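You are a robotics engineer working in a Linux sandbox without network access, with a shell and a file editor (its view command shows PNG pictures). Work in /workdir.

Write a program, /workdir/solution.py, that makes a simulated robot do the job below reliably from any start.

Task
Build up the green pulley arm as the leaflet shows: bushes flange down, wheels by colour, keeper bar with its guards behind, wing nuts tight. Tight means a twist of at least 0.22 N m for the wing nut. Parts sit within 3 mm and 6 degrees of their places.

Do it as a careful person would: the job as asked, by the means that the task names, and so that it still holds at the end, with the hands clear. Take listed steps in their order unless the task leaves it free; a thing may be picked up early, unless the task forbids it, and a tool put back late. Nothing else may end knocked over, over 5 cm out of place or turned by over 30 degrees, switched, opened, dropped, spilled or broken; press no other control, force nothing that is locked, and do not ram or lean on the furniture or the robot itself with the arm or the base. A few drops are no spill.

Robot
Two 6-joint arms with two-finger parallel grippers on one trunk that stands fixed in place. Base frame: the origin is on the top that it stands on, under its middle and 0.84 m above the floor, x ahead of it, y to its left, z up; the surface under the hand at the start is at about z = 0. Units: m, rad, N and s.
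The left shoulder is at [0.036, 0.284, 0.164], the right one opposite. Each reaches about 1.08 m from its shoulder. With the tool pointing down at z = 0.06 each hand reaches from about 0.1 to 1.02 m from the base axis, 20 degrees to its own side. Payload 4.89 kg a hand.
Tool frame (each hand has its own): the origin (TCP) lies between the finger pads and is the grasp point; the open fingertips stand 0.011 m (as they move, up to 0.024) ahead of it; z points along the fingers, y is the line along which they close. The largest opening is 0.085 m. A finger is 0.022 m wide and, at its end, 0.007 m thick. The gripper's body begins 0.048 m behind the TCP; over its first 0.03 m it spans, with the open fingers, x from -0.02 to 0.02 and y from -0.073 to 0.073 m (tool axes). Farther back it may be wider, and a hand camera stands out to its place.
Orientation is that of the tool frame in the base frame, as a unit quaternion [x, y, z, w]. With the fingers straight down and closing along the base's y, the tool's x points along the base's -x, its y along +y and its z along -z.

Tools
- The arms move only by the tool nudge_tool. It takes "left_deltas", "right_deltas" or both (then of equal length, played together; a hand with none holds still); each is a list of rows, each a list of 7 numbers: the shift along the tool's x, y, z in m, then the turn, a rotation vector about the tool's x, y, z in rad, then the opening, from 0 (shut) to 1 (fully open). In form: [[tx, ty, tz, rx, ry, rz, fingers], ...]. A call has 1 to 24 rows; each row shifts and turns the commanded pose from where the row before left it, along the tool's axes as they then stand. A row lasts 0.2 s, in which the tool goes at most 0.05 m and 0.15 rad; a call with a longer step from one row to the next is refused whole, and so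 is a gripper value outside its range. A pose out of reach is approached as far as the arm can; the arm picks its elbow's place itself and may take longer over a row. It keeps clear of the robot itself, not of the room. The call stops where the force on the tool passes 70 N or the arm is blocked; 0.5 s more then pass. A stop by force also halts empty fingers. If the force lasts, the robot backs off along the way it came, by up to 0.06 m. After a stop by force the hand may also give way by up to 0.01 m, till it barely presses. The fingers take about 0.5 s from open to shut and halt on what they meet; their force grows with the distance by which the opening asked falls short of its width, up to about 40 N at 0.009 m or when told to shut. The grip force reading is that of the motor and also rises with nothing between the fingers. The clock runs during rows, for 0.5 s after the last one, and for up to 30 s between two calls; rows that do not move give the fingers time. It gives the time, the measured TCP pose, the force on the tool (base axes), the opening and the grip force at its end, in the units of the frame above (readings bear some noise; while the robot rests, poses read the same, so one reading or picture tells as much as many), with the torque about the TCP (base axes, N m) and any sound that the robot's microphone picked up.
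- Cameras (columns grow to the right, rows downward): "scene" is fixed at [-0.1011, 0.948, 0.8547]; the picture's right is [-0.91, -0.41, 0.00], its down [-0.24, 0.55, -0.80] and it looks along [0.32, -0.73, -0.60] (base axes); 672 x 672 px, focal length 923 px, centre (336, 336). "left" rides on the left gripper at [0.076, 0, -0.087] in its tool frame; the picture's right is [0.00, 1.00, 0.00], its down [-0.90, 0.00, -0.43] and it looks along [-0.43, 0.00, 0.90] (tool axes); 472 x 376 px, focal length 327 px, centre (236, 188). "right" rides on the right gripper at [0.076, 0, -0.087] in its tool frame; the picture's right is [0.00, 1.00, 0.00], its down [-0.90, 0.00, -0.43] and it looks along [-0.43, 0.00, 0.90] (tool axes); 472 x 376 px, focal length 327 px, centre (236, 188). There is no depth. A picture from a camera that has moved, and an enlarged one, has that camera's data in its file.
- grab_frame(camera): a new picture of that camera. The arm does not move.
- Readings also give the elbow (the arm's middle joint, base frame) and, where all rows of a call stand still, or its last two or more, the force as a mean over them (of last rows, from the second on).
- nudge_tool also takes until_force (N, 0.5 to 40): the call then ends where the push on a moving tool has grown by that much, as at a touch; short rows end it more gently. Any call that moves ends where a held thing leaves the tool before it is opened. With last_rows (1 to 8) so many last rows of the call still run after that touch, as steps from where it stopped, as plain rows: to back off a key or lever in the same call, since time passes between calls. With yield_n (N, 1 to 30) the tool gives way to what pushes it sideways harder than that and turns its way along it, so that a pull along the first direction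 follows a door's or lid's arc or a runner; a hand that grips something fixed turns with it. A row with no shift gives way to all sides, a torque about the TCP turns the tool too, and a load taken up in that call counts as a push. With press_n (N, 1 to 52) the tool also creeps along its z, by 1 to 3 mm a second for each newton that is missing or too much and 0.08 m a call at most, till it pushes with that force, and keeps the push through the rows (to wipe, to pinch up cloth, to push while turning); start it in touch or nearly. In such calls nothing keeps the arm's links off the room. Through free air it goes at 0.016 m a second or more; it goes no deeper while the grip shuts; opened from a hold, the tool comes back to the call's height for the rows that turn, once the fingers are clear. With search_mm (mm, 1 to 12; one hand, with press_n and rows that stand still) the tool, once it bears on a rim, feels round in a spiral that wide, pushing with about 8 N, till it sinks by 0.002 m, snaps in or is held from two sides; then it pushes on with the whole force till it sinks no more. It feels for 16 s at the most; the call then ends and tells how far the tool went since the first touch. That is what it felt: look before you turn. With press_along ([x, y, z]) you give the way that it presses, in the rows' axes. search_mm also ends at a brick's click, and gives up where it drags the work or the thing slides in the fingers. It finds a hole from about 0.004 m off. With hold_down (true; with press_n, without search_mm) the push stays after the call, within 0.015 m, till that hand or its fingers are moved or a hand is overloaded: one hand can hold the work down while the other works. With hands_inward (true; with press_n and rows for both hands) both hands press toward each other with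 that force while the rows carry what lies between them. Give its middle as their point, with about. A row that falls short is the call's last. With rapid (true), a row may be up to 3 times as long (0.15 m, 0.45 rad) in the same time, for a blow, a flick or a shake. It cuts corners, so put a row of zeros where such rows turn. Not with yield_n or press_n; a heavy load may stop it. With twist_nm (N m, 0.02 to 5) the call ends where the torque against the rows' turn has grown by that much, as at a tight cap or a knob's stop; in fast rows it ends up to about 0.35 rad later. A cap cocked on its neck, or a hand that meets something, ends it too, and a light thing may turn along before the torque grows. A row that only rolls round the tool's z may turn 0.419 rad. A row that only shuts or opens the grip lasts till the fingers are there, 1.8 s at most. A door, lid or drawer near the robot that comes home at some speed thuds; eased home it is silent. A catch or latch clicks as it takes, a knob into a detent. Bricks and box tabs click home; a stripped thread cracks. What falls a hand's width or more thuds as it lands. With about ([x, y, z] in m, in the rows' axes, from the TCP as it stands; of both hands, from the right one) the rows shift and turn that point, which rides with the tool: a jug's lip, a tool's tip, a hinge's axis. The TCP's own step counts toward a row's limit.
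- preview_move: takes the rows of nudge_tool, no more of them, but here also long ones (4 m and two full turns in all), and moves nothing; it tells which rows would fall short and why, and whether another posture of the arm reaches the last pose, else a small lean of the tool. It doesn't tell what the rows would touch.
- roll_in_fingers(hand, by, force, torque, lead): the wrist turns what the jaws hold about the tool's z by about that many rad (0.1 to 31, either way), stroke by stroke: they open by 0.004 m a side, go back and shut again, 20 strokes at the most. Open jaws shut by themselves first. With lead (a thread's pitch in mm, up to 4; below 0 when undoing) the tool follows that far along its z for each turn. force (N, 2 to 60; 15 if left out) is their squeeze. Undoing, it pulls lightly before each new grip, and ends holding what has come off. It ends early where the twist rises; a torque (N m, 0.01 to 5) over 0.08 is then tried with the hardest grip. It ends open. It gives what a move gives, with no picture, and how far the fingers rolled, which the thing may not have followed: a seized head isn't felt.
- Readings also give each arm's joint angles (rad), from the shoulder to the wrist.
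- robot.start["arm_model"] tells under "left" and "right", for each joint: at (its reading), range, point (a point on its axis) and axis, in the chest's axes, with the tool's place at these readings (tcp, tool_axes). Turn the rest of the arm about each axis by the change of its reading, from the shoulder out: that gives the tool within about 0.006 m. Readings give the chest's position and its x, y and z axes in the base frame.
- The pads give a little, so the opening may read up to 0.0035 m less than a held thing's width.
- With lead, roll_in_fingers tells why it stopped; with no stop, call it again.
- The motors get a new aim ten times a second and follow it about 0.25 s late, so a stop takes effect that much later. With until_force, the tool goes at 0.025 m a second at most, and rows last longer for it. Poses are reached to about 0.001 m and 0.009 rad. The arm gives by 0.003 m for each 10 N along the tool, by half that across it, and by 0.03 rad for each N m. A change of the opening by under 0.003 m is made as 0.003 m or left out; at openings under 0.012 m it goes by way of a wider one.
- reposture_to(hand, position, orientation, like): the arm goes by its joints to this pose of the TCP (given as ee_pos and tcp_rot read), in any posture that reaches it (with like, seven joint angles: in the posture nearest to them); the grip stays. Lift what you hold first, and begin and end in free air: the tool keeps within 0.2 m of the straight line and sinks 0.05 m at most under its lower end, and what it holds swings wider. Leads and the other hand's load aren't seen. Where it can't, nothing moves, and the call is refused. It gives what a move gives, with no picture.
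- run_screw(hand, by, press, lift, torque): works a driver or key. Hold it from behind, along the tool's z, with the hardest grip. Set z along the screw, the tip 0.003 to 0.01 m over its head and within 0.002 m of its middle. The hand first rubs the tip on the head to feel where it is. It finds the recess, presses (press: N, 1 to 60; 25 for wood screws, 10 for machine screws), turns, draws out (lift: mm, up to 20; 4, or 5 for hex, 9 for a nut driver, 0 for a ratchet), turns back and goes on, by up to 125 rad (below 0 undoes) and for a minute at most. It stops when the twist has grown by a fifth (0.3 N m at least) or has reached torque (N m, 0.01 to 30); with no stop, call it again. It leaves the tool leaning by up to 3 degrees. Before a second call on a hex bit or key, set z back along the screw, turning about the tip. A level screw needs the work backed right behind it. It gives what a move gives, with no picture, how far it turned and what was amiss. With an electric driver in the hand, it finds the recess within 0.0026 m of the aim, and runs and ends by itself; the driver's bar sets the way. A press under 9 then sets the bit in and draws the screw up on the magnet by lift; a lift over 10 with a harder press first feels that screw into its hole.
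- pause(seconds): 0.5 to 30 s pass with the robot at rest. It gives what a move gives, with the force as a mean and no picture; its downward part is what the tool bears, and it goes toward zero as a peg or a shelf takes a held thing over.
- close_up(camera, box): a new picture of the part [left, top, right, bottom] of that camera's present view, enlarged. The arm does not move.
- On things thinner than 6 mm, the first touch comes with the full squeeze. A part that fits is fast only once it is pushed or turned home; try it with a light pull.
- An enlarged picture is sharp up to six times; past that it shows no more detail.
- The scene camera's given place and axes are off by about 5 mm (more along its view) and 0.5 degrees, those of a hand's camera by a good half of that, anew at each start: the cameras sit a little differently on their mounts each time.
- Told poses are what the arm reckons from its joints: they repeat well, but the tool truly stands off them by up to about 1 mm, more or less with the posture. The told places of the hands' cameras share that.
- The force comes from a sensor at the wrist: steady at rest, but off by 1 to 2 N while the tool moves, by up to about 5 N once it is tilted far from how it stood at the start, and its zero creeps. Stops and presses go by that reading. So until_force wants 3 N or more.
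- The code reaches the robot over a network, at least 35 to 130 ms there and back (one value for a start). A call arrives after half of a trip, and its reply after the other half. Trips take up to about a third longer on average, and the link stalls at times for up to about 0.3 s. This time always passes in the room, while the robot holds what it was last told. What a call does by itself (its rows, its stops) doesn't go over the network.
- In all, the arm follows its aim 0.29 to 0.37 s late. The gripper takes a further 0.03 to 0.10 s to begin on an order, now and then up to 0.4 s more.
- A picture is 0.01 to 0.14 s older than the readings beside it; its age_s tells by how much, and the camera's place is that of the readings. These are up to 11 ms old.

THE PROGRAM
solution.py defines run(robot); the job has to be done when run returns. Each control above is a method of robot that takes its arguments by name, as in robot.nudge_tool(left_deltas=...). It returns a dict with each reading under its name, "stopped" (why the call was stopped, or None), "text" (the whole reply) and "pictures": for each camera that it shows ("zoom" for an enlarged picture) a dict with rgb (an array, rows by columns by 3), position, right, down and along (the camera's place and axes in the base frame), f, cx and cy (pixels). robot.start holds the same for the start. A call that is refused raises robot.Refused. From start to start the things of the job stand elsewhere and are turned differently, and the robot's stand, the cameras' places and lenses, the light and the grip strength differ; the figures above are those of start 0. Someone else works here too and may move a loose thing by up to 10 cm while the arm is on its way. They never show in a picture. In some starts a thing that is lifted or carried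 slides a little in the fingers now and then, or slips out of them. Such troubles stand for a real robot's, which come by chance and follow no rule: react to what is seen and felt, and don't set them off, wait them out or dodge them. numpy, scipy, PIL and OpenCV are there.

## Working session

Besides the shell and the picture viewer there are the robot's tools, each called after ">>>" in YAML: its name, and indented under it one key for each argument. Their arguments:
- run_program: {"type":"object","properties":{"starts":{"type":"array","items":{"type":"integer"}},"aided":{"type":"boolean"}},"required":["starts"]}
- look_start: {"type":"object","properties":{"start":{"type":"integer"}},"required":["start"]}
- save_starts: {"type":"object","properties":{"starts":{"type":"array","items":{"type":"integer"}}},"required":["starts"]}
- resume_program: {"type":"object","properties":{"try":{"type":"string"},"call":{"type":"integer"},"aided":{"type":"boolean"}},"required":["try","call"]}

Start 0 reads:
time_s: 0.0
left_ee_pos: [0.5759, 0.1945, 0.3463]
left_tcp_rot: [-0.001, 1.0, 0.0, -0.001]
left_contact_force: [0.0, 0.0, 0.0]
left_torque: [0.0, 0.0, 0.0]
left_width: 0.0853
left_grip_force: 0.0
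left_joint angles: [0.173, 0.131, 0.0, 1.433, 1.562, 1.571, 0.173]
left_elbow: [0.113, 0.4041, 0.5852]
right_ee_pos: [0.6481, -0.3636, 0.287]
right_tcp_rot: [-0.001, 1.0, -0.002, 0.0]
right_contact_force: [0.0, 0.0, 0.0]
right_torque: [0.0, 0.0, 0.0]
right_width: 0.0853
right_grip_force: 0.1
right_joint angles: [-0.133, 0.204, 0.0, 1.497, 1.703, 1.574, -0.133]
right_elbow: [0.1469, -0.4241, 0.5798]
chest position: [-0.0001, -0.0001, 0.164]
chest axes: [[1.0, 0.0004, 0.0], [-0.0004, 1.0, 0.0], [0.0, 0.0, 1.0]]
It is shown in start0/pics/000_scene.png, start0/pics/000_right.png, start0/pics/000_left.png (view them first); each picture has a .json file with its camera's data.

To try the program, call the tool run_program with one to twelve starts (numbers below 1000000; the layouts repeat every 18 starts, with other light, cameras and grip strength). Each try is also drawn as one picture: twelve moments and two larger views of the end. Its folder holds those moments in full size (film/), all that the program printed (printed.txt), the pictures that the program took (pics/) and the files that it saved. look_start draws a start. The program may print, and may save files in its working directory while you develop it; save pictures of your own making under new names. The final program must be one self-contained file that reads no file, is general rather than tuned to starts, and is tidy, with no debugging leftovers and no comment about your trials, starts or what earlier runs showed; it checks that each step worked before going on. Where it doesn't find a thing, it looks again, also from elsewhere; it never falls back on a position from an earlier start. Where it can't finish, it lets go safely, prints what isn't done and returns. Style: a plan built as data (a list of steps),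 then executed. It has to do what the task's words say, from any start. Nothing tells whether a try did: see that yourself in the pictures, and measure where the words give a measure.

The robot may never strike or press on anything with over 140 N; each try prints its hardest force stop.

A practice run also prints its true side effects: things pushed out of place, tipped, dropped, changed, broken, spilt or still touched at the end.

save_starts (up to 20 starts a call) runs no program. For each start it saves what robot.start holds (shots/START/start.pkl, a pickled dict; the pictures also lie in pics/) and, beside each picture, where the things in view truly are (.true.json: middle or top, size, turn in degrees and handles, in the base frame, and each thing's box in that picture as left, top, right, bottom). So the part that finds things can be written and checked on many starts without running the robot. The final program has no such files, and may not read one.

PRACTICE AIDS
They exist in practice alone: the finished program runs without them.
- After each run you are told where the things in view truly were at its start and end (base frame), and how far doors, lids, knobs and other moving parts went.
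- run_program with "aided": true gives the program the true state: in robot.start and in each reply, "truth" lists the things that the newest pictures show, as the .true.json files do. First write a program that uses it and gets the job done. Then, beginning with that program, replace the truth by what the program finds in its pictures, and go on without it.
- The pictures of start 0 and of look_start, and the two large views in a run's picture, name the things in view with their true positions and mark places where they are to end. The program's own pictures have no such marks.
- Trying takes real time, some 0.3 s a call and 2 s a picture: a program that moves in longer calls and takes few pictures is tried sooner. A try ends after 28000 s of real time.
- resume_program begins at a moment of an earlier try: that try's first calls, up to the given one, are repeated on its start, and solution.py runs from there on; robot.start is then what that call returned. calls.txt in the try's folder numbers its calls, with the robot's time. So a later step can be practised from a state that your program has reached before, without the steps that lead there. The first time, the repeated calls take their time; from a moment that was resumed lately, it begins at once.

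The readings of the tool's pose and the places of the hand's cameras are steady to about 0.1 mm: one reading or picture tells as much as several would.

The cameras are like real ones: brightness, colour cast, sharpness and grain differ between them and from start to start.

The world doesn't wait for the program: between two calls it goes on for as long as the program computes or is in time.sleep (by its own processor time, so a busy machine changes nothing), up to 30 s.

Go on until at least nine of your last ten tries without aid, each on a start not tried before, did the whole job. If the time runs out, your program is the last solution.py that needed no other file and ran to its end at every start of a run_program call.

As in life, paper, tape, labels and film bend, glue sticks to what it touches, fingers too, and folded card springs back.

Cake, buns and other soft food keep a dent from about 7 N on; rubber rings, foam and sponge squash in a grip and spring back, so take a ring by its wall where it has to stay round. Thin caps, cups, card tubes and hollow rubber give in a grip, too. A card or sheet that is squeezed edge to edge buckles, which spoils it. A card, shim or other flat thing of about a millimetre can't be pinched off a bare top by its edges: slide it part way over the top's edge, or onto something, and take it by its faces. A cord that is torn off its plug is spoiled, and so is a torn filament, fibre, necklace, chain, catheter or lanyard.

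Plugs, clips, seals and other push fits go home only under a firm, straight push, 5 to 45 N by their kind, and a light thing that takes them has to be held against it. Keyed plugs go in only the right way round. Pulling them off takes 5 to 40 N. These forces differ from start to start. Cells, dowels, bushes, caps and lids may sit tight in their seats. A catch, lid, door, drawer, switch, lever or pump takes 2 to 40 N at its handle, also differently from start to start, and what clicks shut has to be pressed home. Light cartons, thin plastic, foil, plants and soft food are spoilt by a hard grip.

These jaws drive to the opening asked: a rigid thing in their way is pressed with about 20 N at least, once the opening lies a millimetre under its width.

```bash
cd /workdir && ls -laR . | head -50 && nproc && free -g && python3 -c "import numpy, scipy, cv2, PIL; print(numpy.__version__, scipy.__version__, cv2.__version__, PIL.__version__)"; python3 --version
```

```text
.:
total 16
drwxr-xr-x  4 agent agent 4096 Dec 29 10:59 .
drwxr-xr-x 22 root  root  4096 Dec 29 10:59 ..
drwxr-xr-x  2 agent agent 4096 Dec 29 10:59 pics
drwxr-xr-x  3 agent agent 4096 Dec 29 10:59 start0

./pics:
total 8
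drwxr-xr-x 2 agent agent 4096 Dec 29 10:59 .
drwxr-xr-x 4 agent agent 4096 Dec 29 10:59 ..

./start0:
total 12
drwxr-xr-x 3 agent agent 4096 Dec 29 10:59 .
drwxr-xr-x 4 agent agent 4096 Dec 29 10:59 ..
drwxr-xr-x 2 agent agent 4096 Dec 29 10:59 pics

./start0/pics:
total 1124
drwxr-xr-x 2 agent agent   4096 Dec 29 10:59 .
drwxr-xr-x 3 agent agent   4096 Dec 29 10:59 ..
-rw-r--r-- 1 agent agent    193 Jan  1  1970 000_left.json
-rw-r--r-- 1 agent agent 247418 Jan  1  1970 000_left.png
-rw-r--r-- 1 agent agent    197 Jan  1  1970 000_right.json
-rw-r--r-- 1 agent agent 214283 Jan  1  1970 000_right.png
-rw-r--r-- 1 agent agent    199 Jan  1  1970 000_scene.json
-rw-r--r-- 1 agent agent 661309 Jan  1  1970 000_scene.png
2
               total        used        free      shared  buff/cache   available
Mem:               3           0           3           0           0           3
Swap:              0           0           0
2.3.5 1.16.1 4.12.0 12.3.0
Python 3.13.15
```

View /workdir/start0/pics/000_scene.png

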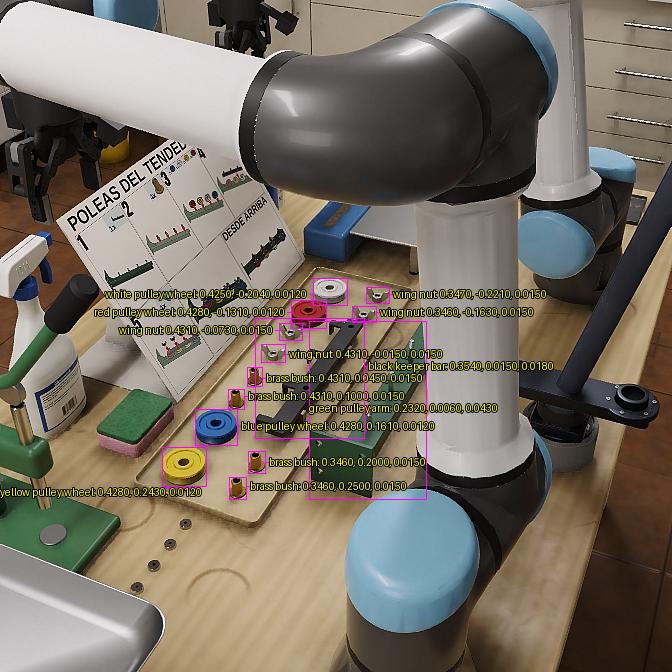

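View /workdir/start0/pics/000_right.png

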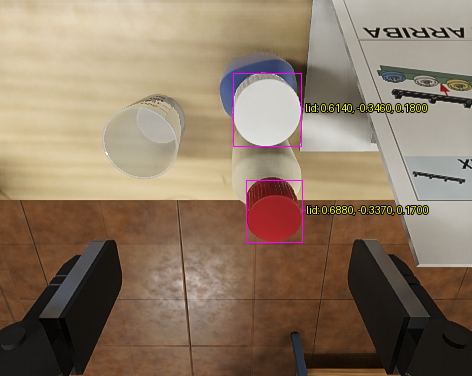

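View /workdir/start0/pics/000_left.png

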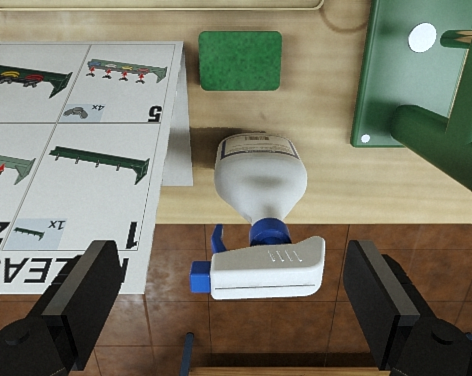

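>>> save_starts:
  starts: [0,1,2,3,4,5,6,7,8,9,10,11,12,13,14,15,16,17]

```text
shots/0: start.pkl, pics/000_scene.true.json, pics/000_right.true.json, pics/000_left.true.json
shots/1: start.pkl, pics/000_scene.true.json, pics/000_right.true.json, pics/000_left.true.json
shots/2: start.pkl, pics/000_scene.true.json, pics/000_right.true.json, pics/000_left.true.json
shots/3: start.pkl, pics/000_scene.true.json, pics/000_right.true.json, pics/000_left.true.json
shots/4: start.pkl, pics/000_scene.true.json, pics/000_right.true.json, pics/000_left.true.json
shots/5: start.pkl, pics/000_scene.true.json, pics/000_right.true.json, pics/000_left.true.json
shots/6: start.pkl, pics/000_scene.true.json, pics/000_right.true.json, pics/000_left.true.json
shots/7: start.pkl, pics/000_scene.true.json, pics/000_right.true.json, pics/000_left.true.json
shots/8: start.pkl, pics/000_scene.true.json, pics/000_right.true.json, pics/000_left.true.json
shots/9: start.pkl, pics/000_scene.true.json, pics/000_right.true.json, pics/000_left.true.json
shots/10: start.pkl, pics/000_scene.true.json, pics/000_right.true.json, pics/000_left.true.json
shots/11: start.pkl, pics/000_scene.true.json, pics/000_right.true.json, pics/000_left.true.json
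shots/12: start.pkl, pics/000_scene.true.json, pics/000_right.true.json, pics/000_left.true.json
shots/13: start.pkl, pics/000_scene.true.json, pics/000_right.true.json, pics/000_left.true.json
shots/14: start.pkl, pics/000_scene.true.json, pics/000_right.true.json, pics/000_left.true.json
shots/15: start.pkl, pics/000_scene.true.json, pics/000_right.true.json, pics/000_left.true.json
shots/16: start.pkl, pics/000_scene.true.json, pics/000_right.true.json, pics/000_left.true.json
shots/17: start.pkl, pics/000_scene.true.json, pics/000_right.true.json, pics/000_left.true.json
```

```bash
cd /workdir && cat start0/pics/*.json; ls -R shots | head -40
```

```text
{"position": [0.4998, 0.1945, 0.4324], "right": [0.0005, 1.0, -0.0009], "down": [0.9032, -0.0, 0.4293], "along": [0.4293, -0.001, -0.9032], "f": 326.9, "cx": 236.0, "cy": 188.0, "age_s": 0.113}{"position": [0.5718, -0.3626, 0.3726], "right": [0.0006, 1.0, -0.0037], "down": [0.9023, 0.0011, 0.4312], "along": [0.4312, -0.0035, -0.9023], "f": 326.9, "cx": 236.0, "cy": 188.0, "age_s": 0.114}{"position": [-0.1011, 0.948, 0.8547], "right": [-0.9142, -0.4053, 0.0], "down": [-0.2431, 0.5483, -0.8002], "along": [0.3243, -0.7315, -0.5998], "f": 923.2, "cx": 336.0, "cy": 336.0, "age_s": 0.122}shots:
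0
1
10
11
12
13
14
15
16
17
2
3
4
5
6
7
8
9

shots/0:
pics
start.pkl

shots/0/pics:
000_left.json
000_left.png
000_left.true.json
000_right.json
000_right.png
000_right.true.json
000_scene.json
000_scene.png
000_scene.true.json

shots/1:
pics
start.pkl

shots/1/pics:
```

```bash
cd /workdir && cat shots/0/pics/000_scene.true.json; echo; python3 -c "
import pickle
d=pickle.load(open('shots/0/start.pkl','rb'))
for k,v in d.items():
    if k=='pictures':
        for c,p in v.items(): print(c,{a:(b if a!='rgb' else b.shape) for a,b in p.items()})
    else: print(k,':',v)
"
```

```text
{"time_s": 0.0, "things": [{"name": "green pulley arm", "centre": [0.232, 0.006, 0.043], "size": [0.365, 0.084, 0.085], "yaw": -90.0, "tilt": 0, "foot_top_z": [0.0, 0.085], "box": [309, 321, 426, 499]}, {"name": "brass bush", "centre": [0.346, 0.25, 0.015], "size": [0.022, 0.021, 0.022], "yaw": -90.0, "tilt": 0, "foot_top_z": [0.004, 0.026], "box": [229, 477, 246, 499]}, {"name": "red pulley wheel", "centre": [0.428, -0.131, 0.012], "size": [0.056, 0.056, 0.016], "yaw": -90.0, "tilt": 0, "foot_top_z": [0.004, 0.02], "box": [291, 300, 326, 328]}, {"name": "brass bush", "centre": [0.346, 0.2, 0.015], "size": [0.022, 0.021, 0.022], "yaw": -90.0, "tilt": 0, "foot_top_z": [0.004, 0.026], "box": [248, 451, 265, 473]}, {"name": "yellow pulley wheel", "centre": [0.428, 0.243, 0.012], "size": [0.056, 0.056, 0.016], "yaw": -90.0, "tilt": 0, "foot_top_z": [0.004, 0.02], "box": [162, 447, 206, 486]}, {"name": "brass bush", "centre": [0.431, 0.1, 0.015], "size": [0.022, 0.021, 0.022], "yaw": -90.0, "tilt": 0, "foot_top_z": [0.004, 0.026], "box": [228, 389, 244, 409]}, {"name": "white pulley wheel", "centre": [0.425, -0.204, 0.012], "size": [0.056, 0.056, 0.016], "yaw": -100.0, "tilt": 0, "foot_top_z": [0.004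, 0.02], "box": [313, 278, 347, 305]}, {"name": "brass bush", "centre": [0.431, 0.045, 0.015], "size": [0.022, 0.021, 0.022], "yaw": -90.0, "tilt": 0, "foot_top_z": [0.004, 0.026], "box": [247, 367, 262, 386]}, {"name": "blue pulley wheel", "centre": [0.428, 0.161, 0.012], "size": [0.056, 0.056, 0.016], "yaw": -90.0, "tilt": 0, "foot_top_z": [0.004, 0.02], "box": [195, 409, 237, 445]}, {"name": "black keeper bar", "centre": [0.354, 0.015, 0.018], "size": [0.276, 0.048, 0.022], "yaw": -90.0, "tilt": 0, "foot_top_z": [0.007, 0.029], "box": [255, 318, 364, 438]}, {"name": "wing nut", "centre": [0.431, -0.015, 0.015], "size": [0.039, 0.017, 0.021], "yaw": -180.0, "tilt": 0, "foot_top_z": [0.004, 0.025], "box": [261, 344, 285, 362]}, {"name": "wing nut", "centre": [0.431, -0.073, 0.015], "size": [0.039, 0.017, 0.021], "yaw": -180.0, "tilt": 0, "foot_top_z": [0.004, 0.025], "box": [279, 323, 302, 340]}, {"name": "wing nut", "centre": [0.346, -0.163, 0.015], "size": [0.039, 0.017, 0.021], "yaw": -180.0, "tilt": 0, "foot_top_z": [0.004, 0.025], "box": [352, 306, 376, 322]}, {"name": "wing nut", "centre": [0.347, -0.221, 0.015], "size": [0.039, 0.017, 0.021], "yaw": -180.0, "tilt": 0, "foot_top_z": [0.004, 0.025], "box": [366, 287, 389, 303]}, {"name": "lid", "centre": [0.614, -0.346, 0.18], "size": [0.038, 0.038, 0.024], "yaw": 105.0, "tilt": 0, "foot_top_z": [0.168, 0.192]}, {"name": "lid", "centre": [0.688, -0.337, 0.17], "size": [0.038, 0.038, 0.024], "yaw": 94.0, "tilt": 0, "foot_top_z": [0.158, 0.182]}]}
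stopped : None
text : time_s: 0.0
left_ee_pos: [0.5759, 0.1945, 0.3463]
left_tcp_rot: [-0.001, 1.0, 0.0, -0.001]
left_contact_force: [0.0, 0.0, 0.0]
left_torque: [0.0, 0.0, 0.0]
left_width: 0.0853
left_grip_force: 0.0
left_joint angles: [0.173, 0.131, 0.0, 1.433, 1.562, 1.571, 0.173]
left_elbow: [0.113, 0.4041, 0.5852]
right_ee_pos: [0.6481, -0.3636, 0.287]
right_tcp_rot: [-0.001, 1.0, -0.002, 0.0]
right_contact_force: [0.0, 0.0, 0.0]
right_torque: [0.0, 0.0, 0.0]
right_width: 0.0853
right_grip_force: 0.1
right_joint angles: [-0.133, 0.204, 0.0, 1.497, 1.703, 1.574, -0.133]
right_elbow: [0.1469, -0.4241, 0.5798]
chest position: [-0.0001, -0.0001, 0.164]
chest axes: [[1.0, 0.0004, 0.0], [-0.0004, 1.0, 0.0], [0.0, 0.0, 1.0]]
time_s : 0.0
left_ee_pos : [0.5759, 0.1945, 0.3463]
left_tcp_rot : [-0.001, 1.0, 0.0, -0.001]
left_contact_force : [0.0, 0.0, 0.0]
left_torque : [0.0, 0.0, 0.0]
left_width : 0.0853
left_grip_force : 0.0
left_joint angles : [0.173, 0.131, 0.0, 1.433, 1.562, 1.571, 0.173]
left_elbow : [0.113, 0.4041, 0.5852]
right_ee_pos : [0.6481, -0.3636, 0.287]
right_tcp_rot : [-0.001, 1.0, -0.002, 0.0]
right_contact_force : [0.0, 0.0, 0.0]
right_torque : [0.0, 0.0, 0.0]
right_width : 0.0853
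right_grip_force : 0.1
right_joint angles : [-0.133, 0.204, 0.0, 1.497, 1.703, 1.574, -0.133]
right_elbow : [0.1469, -0.4241, 0.5798]
chest position : [-0.0001, -0.0001, 0.164]
chest axes : [[1.0, 0.0004, 0.0], [-0.0004, 1.0, 0.0], [0.0, 0.0, 1.0]]
scene {'position': array([-0.1011,  0.948 ,  0.8547]), 'right': array([-0.9142, -0.4053,  0.    ]), 'down': array([-0.2431,  0.5483, -0.8002]), 'along': array([ 0.3243, -0.7315, -0.5998]), 'f': 923.2, 'cx': 336.0, 'cy': 336.0, 'age_s': 0.122, 'rgb': (672, 672, 3)}
right {'position': array([ 0.5718, -0.3626,  0.3726]), 'right': array([ 6.0e-04,  1.0e+00, -3.7e-03]), 'down': array([0.9023, 0.0011, 0.4312]), 'along': array([ 0.4312, -0.0035, -0.9023]), 'f': 326.9, 'cx': 236.0, 'cy': 188.0, 'age_s': 0.114, 'rgb': (376, 472, 3)}
left {'position': array([0.4998, 0.1945, 0.4324]), 'right': array([ 5.e-04,  1.e+00, -9.e-04]), 'down': array([ 0.9032, -0.    ,  0.4293]), 'along': array([ 0.4293, -0.001 , -0.9032]), 'f': 326.9, 'cx': 236.0, 'cy': 188.0, 'age_s': 0.113, 'rgb': (376, 472, 3)}
arm_model : {'left': {'at': [0.17244, 0.13073, 0.0, 1.43257, 1.5619, 1.5708, 0.17314], 'range': [[-2.96706, 2.96706], [-1.65806, 1.95477], [0.0, 0.0], [0.03491, 2.86234], [-1.15192, 4.76475], [-2.96706, 2.96706], [-3.05433, 3.05433]], 'point': [[0.06, 0.42, 0.0], [0.0363, 0.284, 0.0], [0.0363, 0.284, 0.0], [0.1134, 0.4036, 0.4214], [0.4996, 0.3364, 0.4243], [0.4778, 0.2113, 0.4243], [0.5762, 0.1941, 0.3242]], 'axis': [[0.0, 0.0, -1.0], [0.1715, 0.9852, 0.0], [0.0, 0.0, 0.0], [0.1715, 0.9852, 0.0], [-0.1715, -0.9852, 0.0], [0.9852, -0.1715, -0.0014], [0.0014, -0.0002, 1.0]], 'slides': [False, False, False, False, False, False, False], 'tcp': [0.576, 0.1941, 0.1821], 'tool_axes': [[-1.0, -0.0007, 0.0014], [-0.0007, 1.0, 0.0002], [-0.0014, 0.0002, -1.0]]},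 'right': {'at': [-0.1323, 0.20473, 0.0, 1.49767, 1.70362, 1.57341, -0.13334], 'range': [[-2.96706, 2.96706], [-1.65806, 1.95477], [0.0, 0.0], [0.03491, 2.86234], [-1.15192, 4.76475], [-2.96706, 2.96706], [-3.05433, 3.05433]], 'point': [[0.06, -0.42, 0.0], [0.0782, -0.2832, 0.0], [0.0782, -0.2832, 0.0], [0.1466, -0.4245, 0.4162], [0.5318, -0.4757, 0.3647], [0.5485, -0.3499, 0.3647], [0.6477, -0.3633, 0.2648]], 'axis': [[0.0, 0.0, 1.0], [0.132, 0.9913, 0.0], [0.0, 0.0, 0.0], [0.132, 0.9913, 0.0], [-0.132, -0.9913, 0.0], [-0.9913, 0.132, -0.0011], [0.0008, -0.0028, -1.0]], 'slides': [False, False, False, False, False, False, False], 'tcp': [0.6479, -0.3637, 0.1228], 'tool_axes': [[-1.0, -0.001, -0.0008], [-0.001, 1.0, -0.0028], [0.0008, -0.0028, -1.0]]}}
```

```bash
cd /workdir && mkdir -p view && python3 -c "
from PIL import Image
for g in range(3):
    W=Image.new('RGB',(672*3,672*2))
    for i in range(6):
        W.paste(Image.open(f'shots/{g*6+i}/pics/000_scene.png'),((i%3)*672,(i//3)*672))
    W.save(f'view/scenes{g}.png')
"
```

```text
(no output)
```

View /workdir/view/scenes0.png

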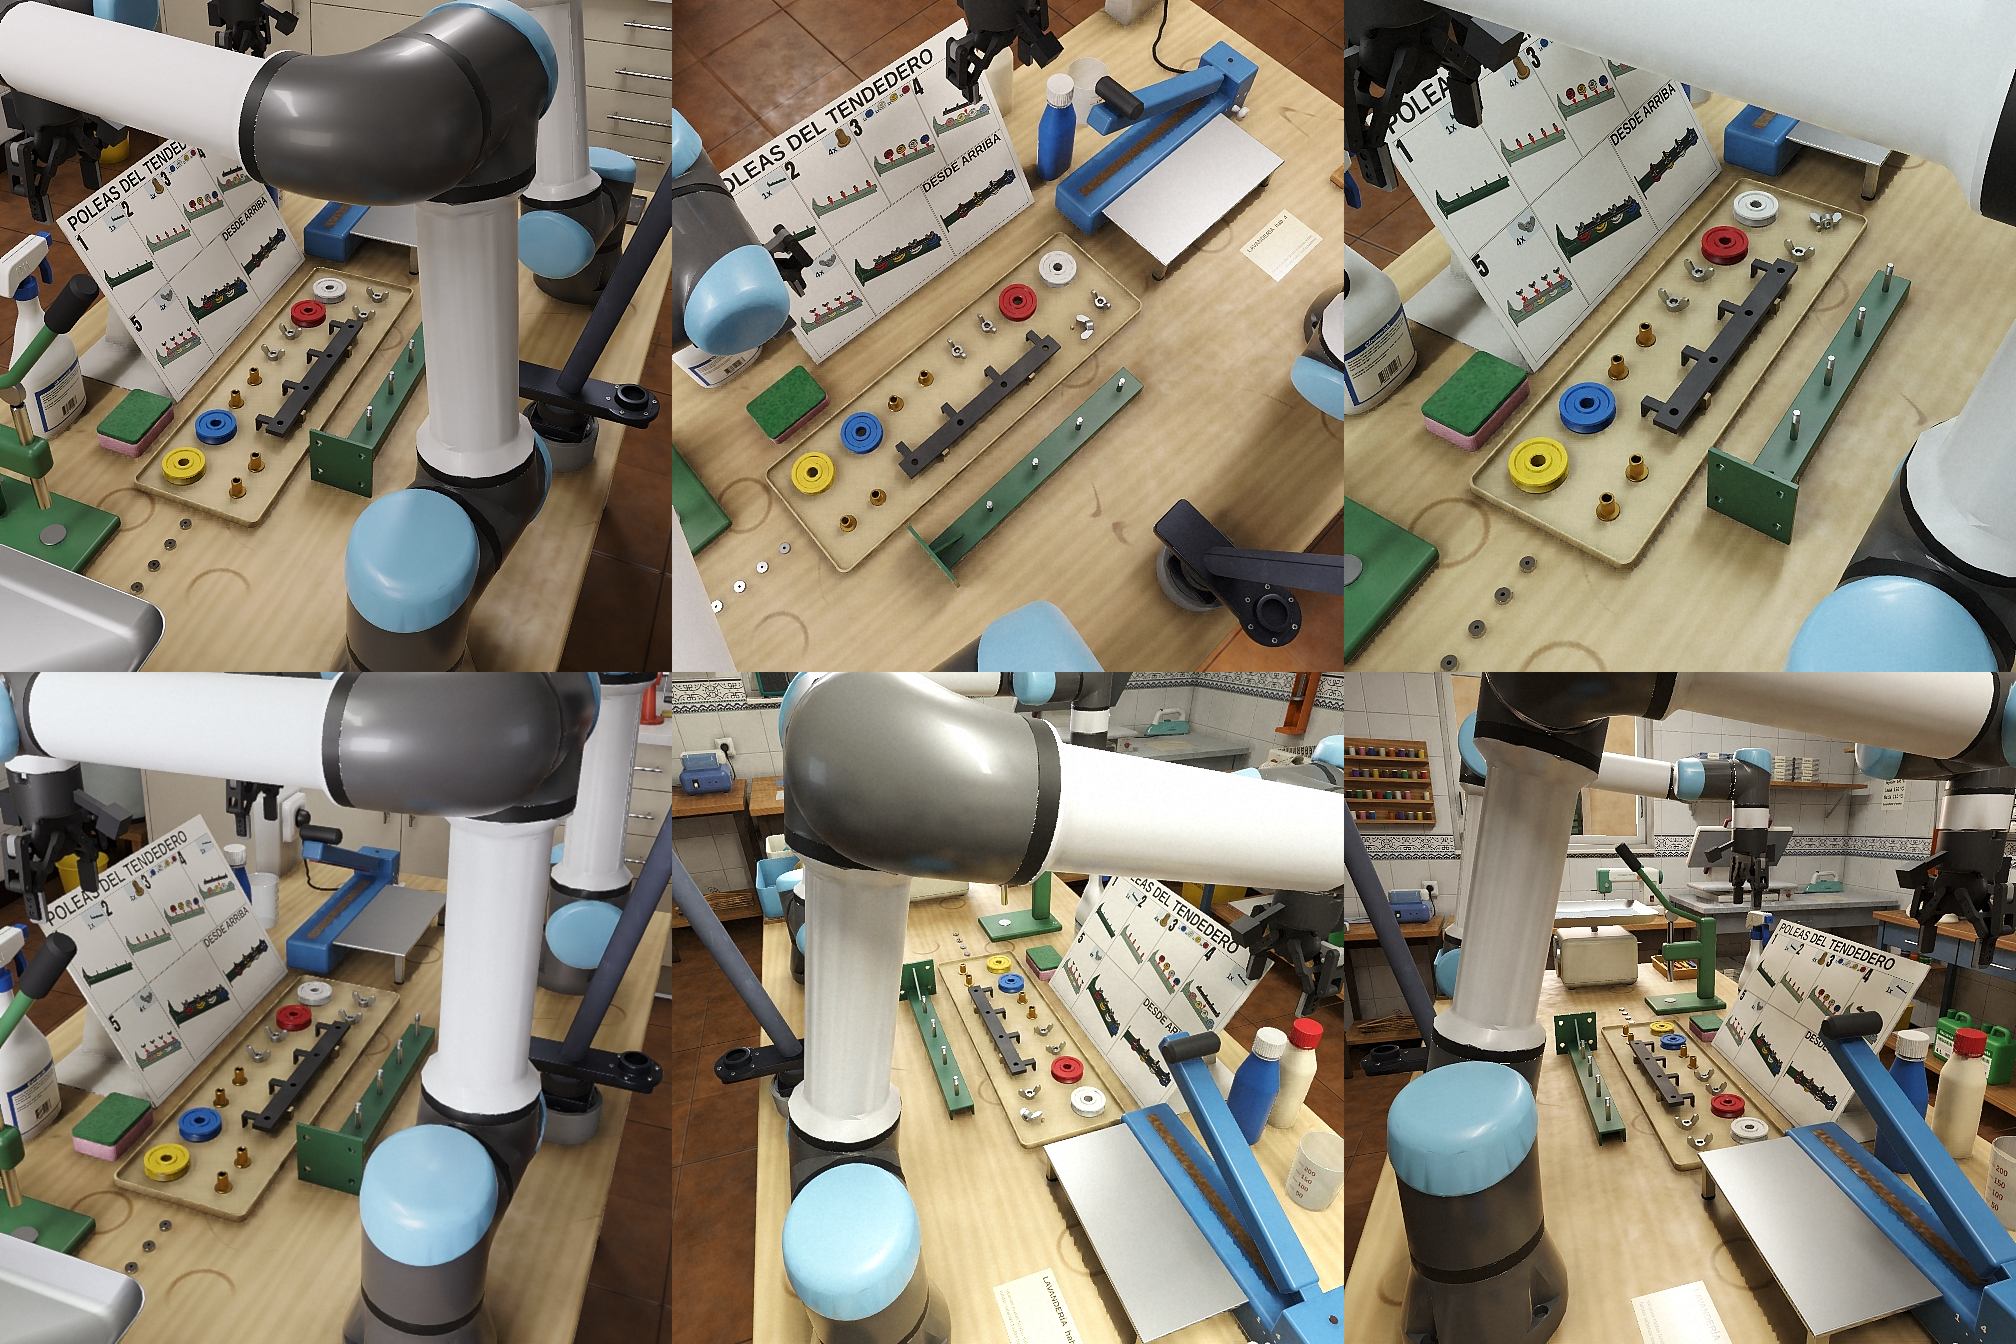

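View /workdir/view/scenes1.png

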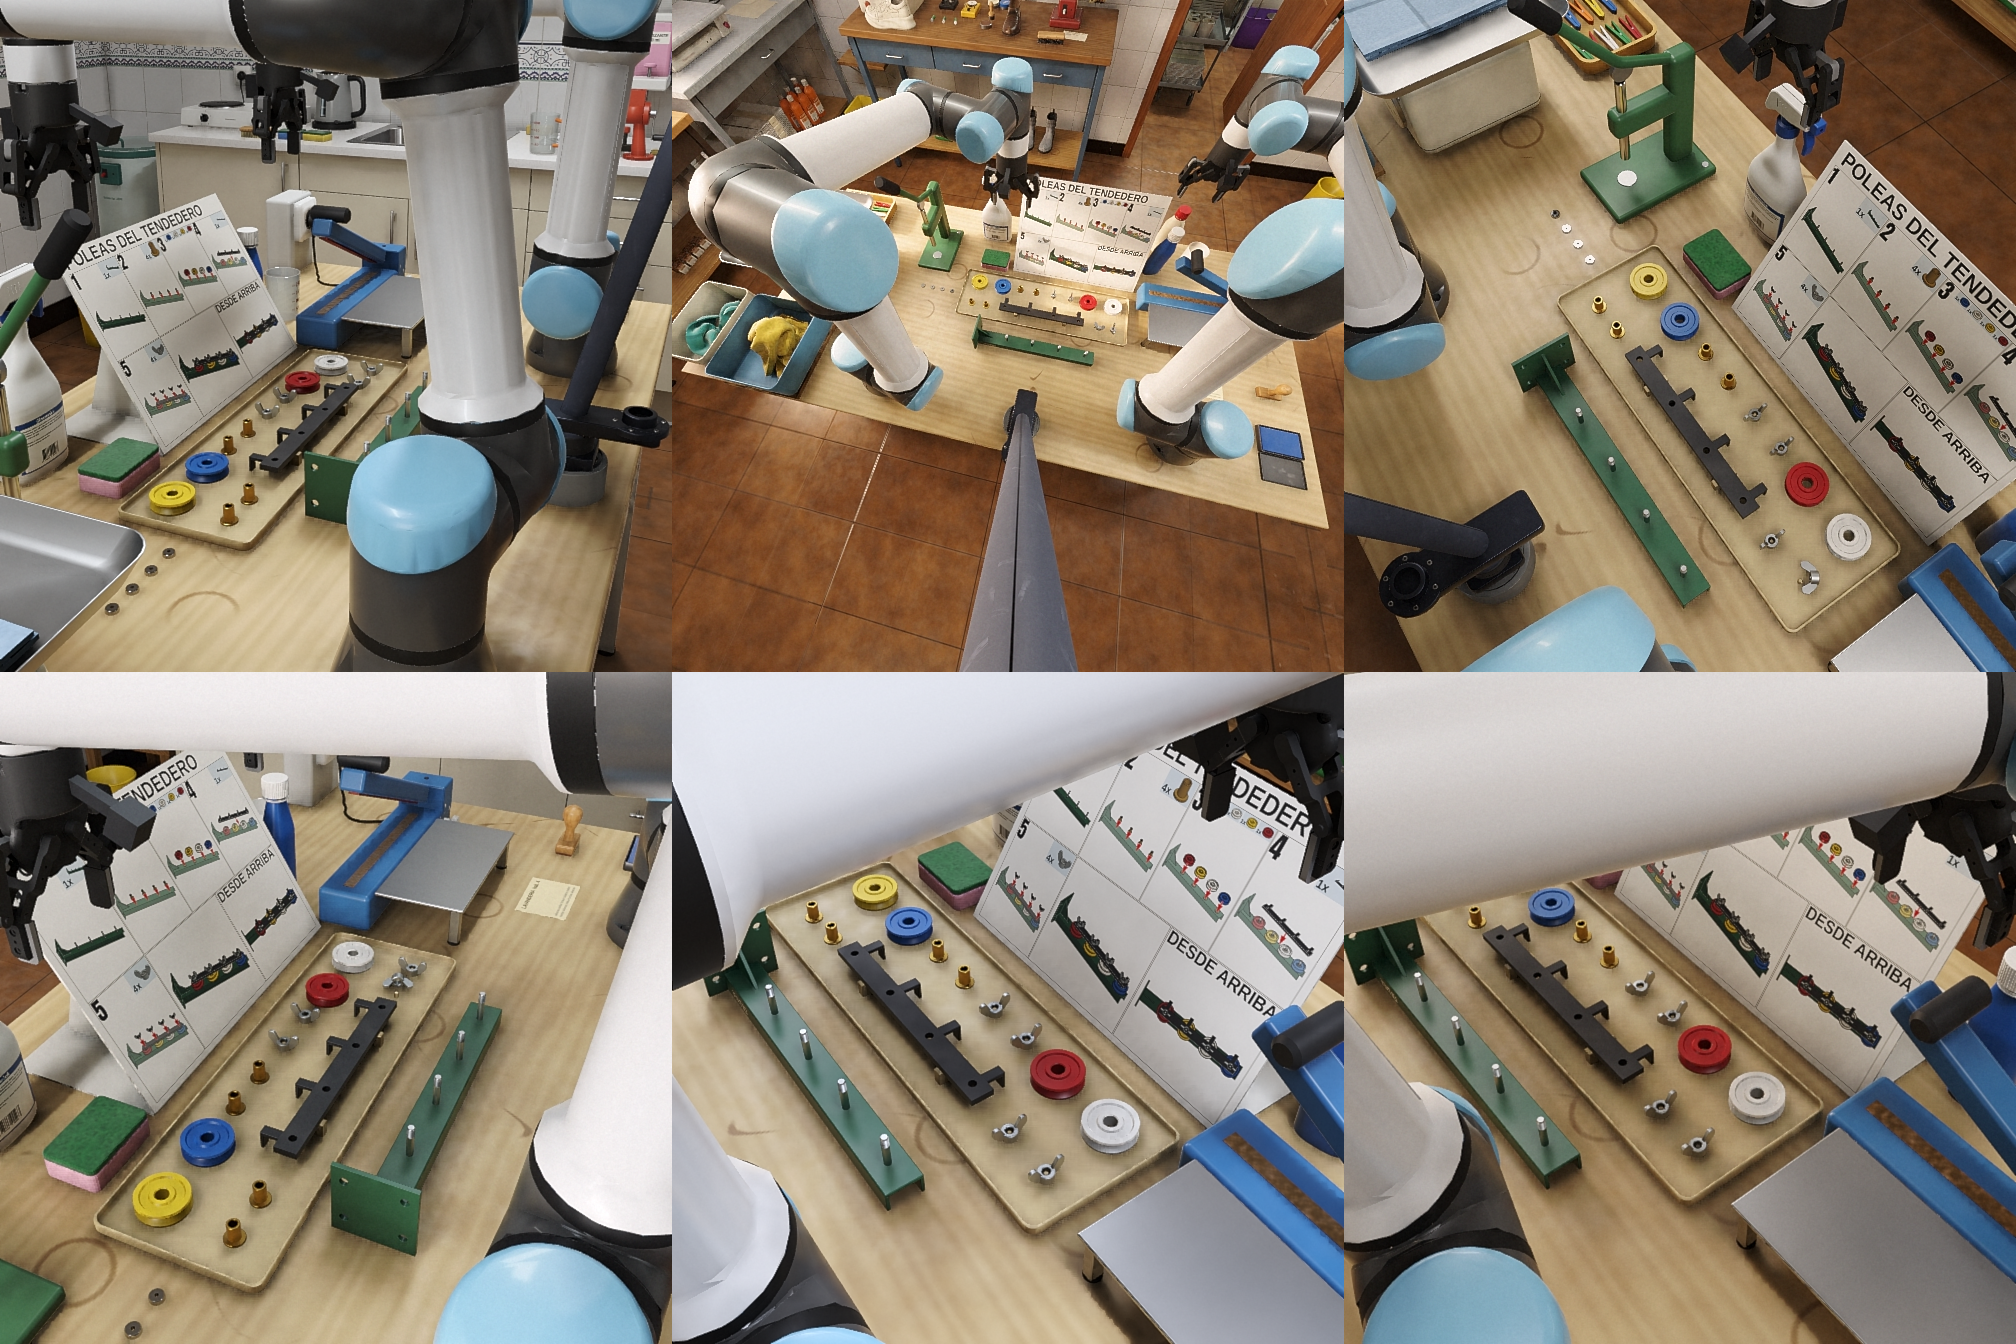

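View /workdir/view/scenes2.png

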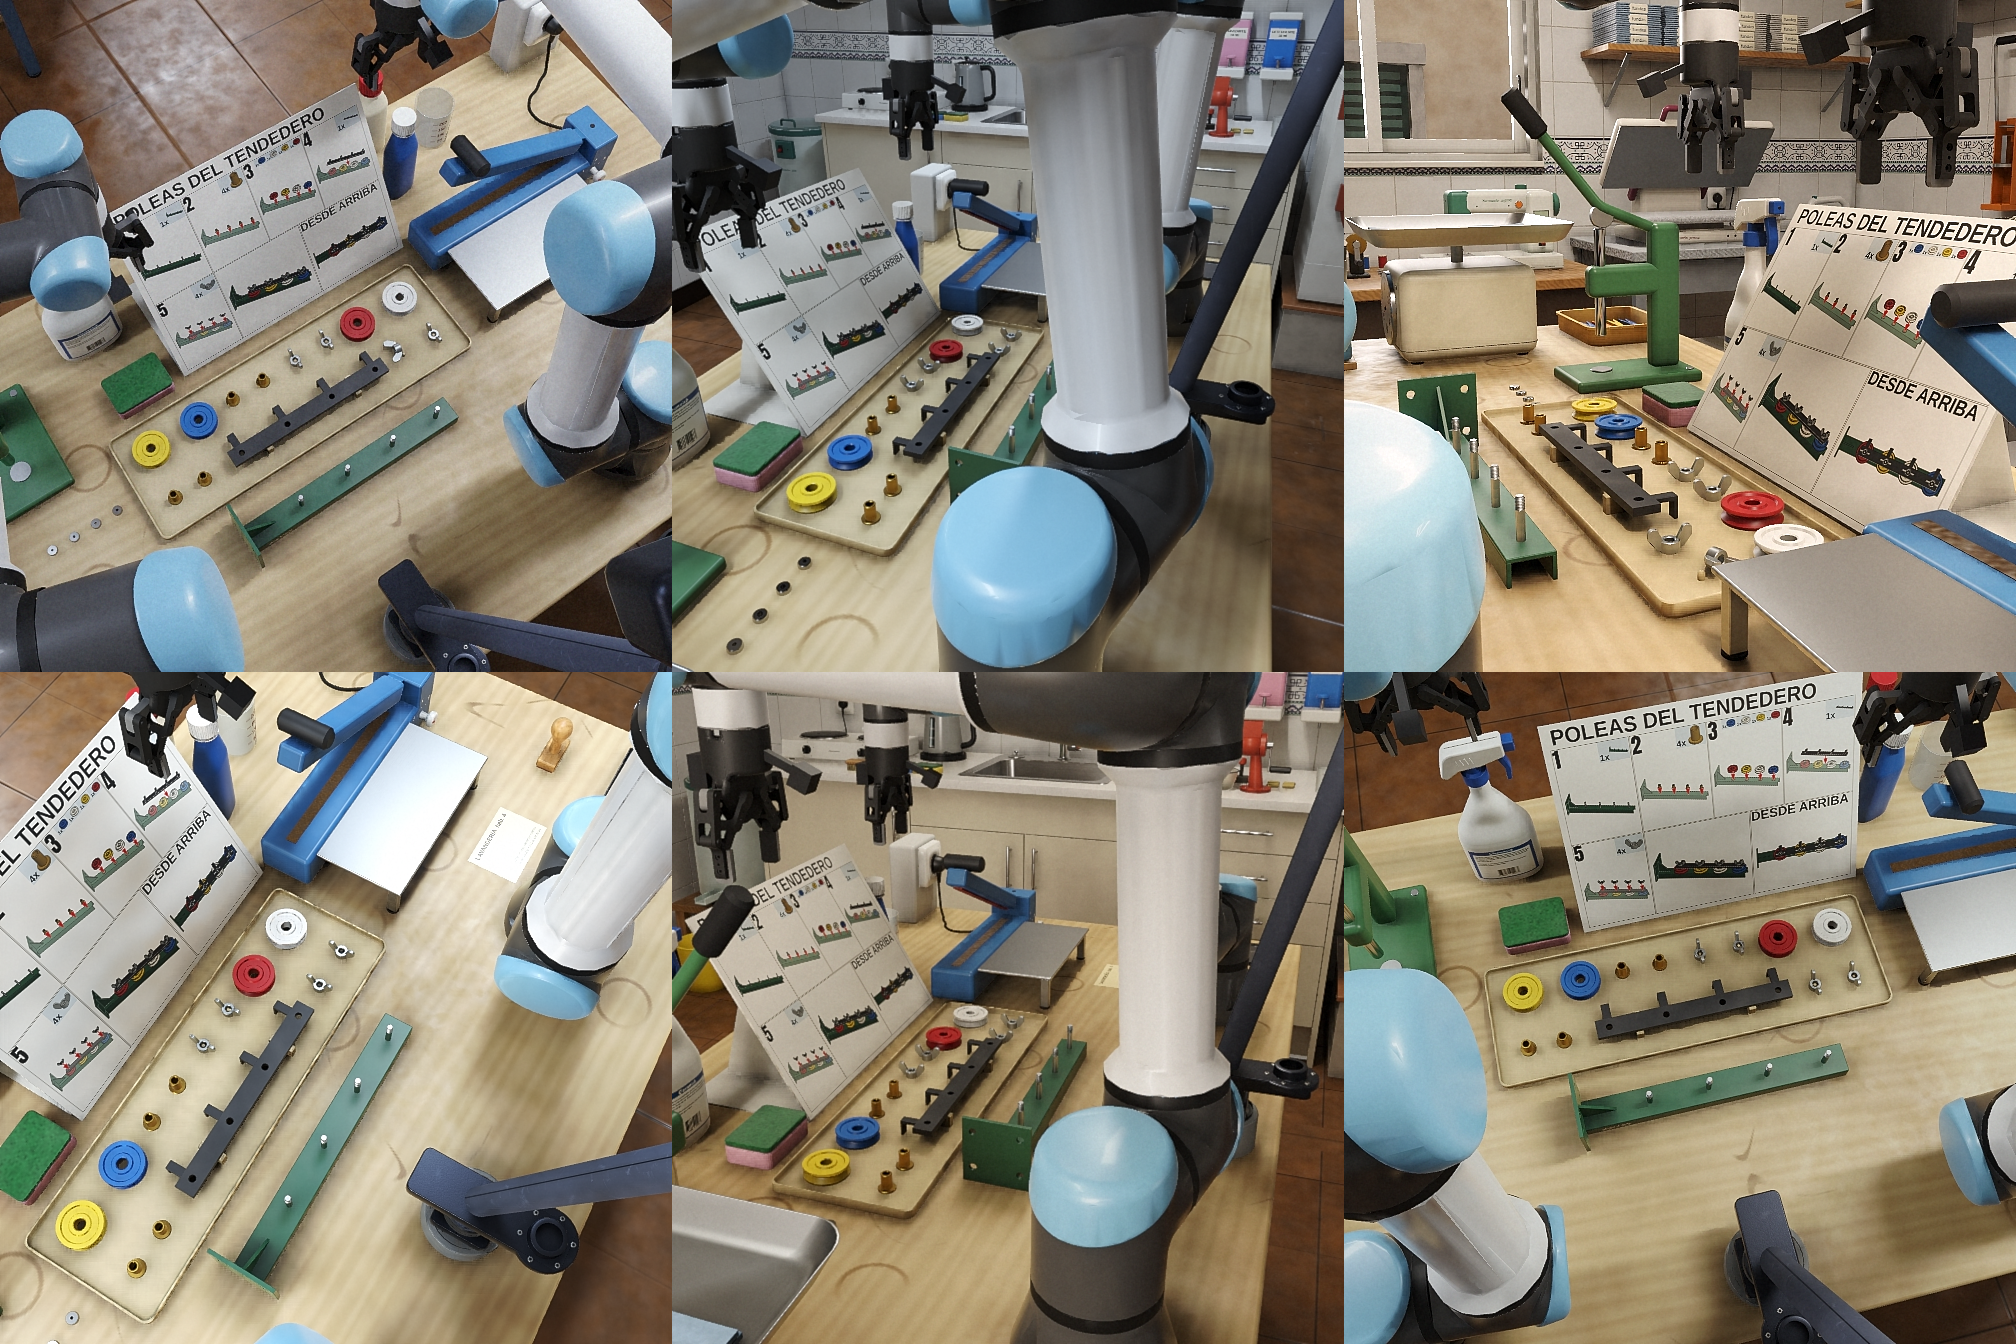

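```bash
cd /workdir && python3 -c "
import json,pickle
for s in range(18):
    d=json.load(open(f'shots/{s}/pics/000_scene.true.json'))
    st=pickle.load(open(f'shots/{s}/start.pkl','rb'))
    print('START',s,'L',st['left_ee_pos'],st['left_tcp_rot'],'R',st['right_ee_pos'],st['right_tcp_rot'],'chest',st['chest position'], 'f',st['pictures']['left']['f'],st['pictures']['right']['f'],st['pictures']['left']['rgb'].shape)
    for t in d['things']:
        if t['name']=='lid': continue
        print('   ',t['name'][:18].ljust(18),t['centre'],t['size'],t['yaw'],t['tilt'],t['foot_top_z'], {k:v for k,v in t.items() if k not in ('name','centre','size','yaw','tilt','foot_top_z','box')} or '')
" > view/truths.txt; grep -E "START|arm|wing|keeper" view/truths.txt | cut -c1-200
```

```text
START 0 L [0.5759, 0.1945, 0.3463] [-0.001, 1.0, 0.0, -0.001] R [0.6481, -0.3636, 0.287] [-0.001, 1.0, -0.002, 0.0] chest [-0.0001, -0.0001, 0.164] f 326.9 326.9 (376, 472, 3)
    green pulley arm   [0.232, 0.006, 0.043] [0.365, 0.084, 0.085] -90.0 0 [0.0, 0.085] 
    black keeper bar   [0.354, 0.015, 0.018] [0.276, 0.048, 0.022] -90.0 0 [0.007, 0.029] 
    wing nut           [0.431, -0.015, 0.015] [0.039, 0.017, 0.021] -180.0 0 [0.004, 0.025] 
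    wing nut           [0.431, -0.073, 0.015] [0.039, 0.017, 0.021] -180.0 0 [0.004, 0.025] 
    wing nut           [0.346, -0.163, 0.015] [0.039, 0.017, 0.021] -180.0 0 [0.004, 0.025] 
    wing nut           [0.347, -0.221, 0.015] [0.039, 0.017, 0.021] -180.0 0 [0.004, 0.025] 
START 1 L [0.5213, 0.2082, 0.2655] [0.0, 1.0, 0.0, 0.0] R [0.5871, -0.2046, 0.2709] [0.0, 1.0, 0.0, 0.0] chest [0.0, -0.0001, 0.1642] f 326.9 326.9 (376, 472, 3)
    green pulley arm   [0.232, 0.055, 0.043] [0.365, 0.084, 0.085] -90.0 0 [0.0, 0.085] 
    black keeper bar   [0.356, 0.055, 0.018] [0.276, 0.048, 0.022] -90.0 0 [0.007, 0.029] 
    wing nut           [0.433, 0.025, 0.015] [0.039, 0.017, 0.021] 180.0 0 [0.004, 0.025] 
    wing nut           [0.433, -0.033, 0.015] [0.039, 0.017, 0.021] 180.0 0 [0.004, 0.025] 
    wing nut           [0.334, -0.136, 0.013] [0.039, 0.017, 0.021] 148.0 90 [0.004, 0.021] 
    wing nut           [0.348, -0.181, 0.015] [0.039, 0.017, 0.021] 180.0 0 [0.004, 0.025] Traceback (most recent call last):
  File "<string>", line 9, in <module>
    print('   ',t['name'][:18].ljust(18),t['centre'],t['size'],t['yaw'],t['tilt'],t['foot_top_z'], {k:v for k,v in t.items() if k not in ('name','centre','size','yaw','tilt','foot_top_z','box')} or '')
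                                                     ~^^^^^^^^
KeyError: 'size'
```

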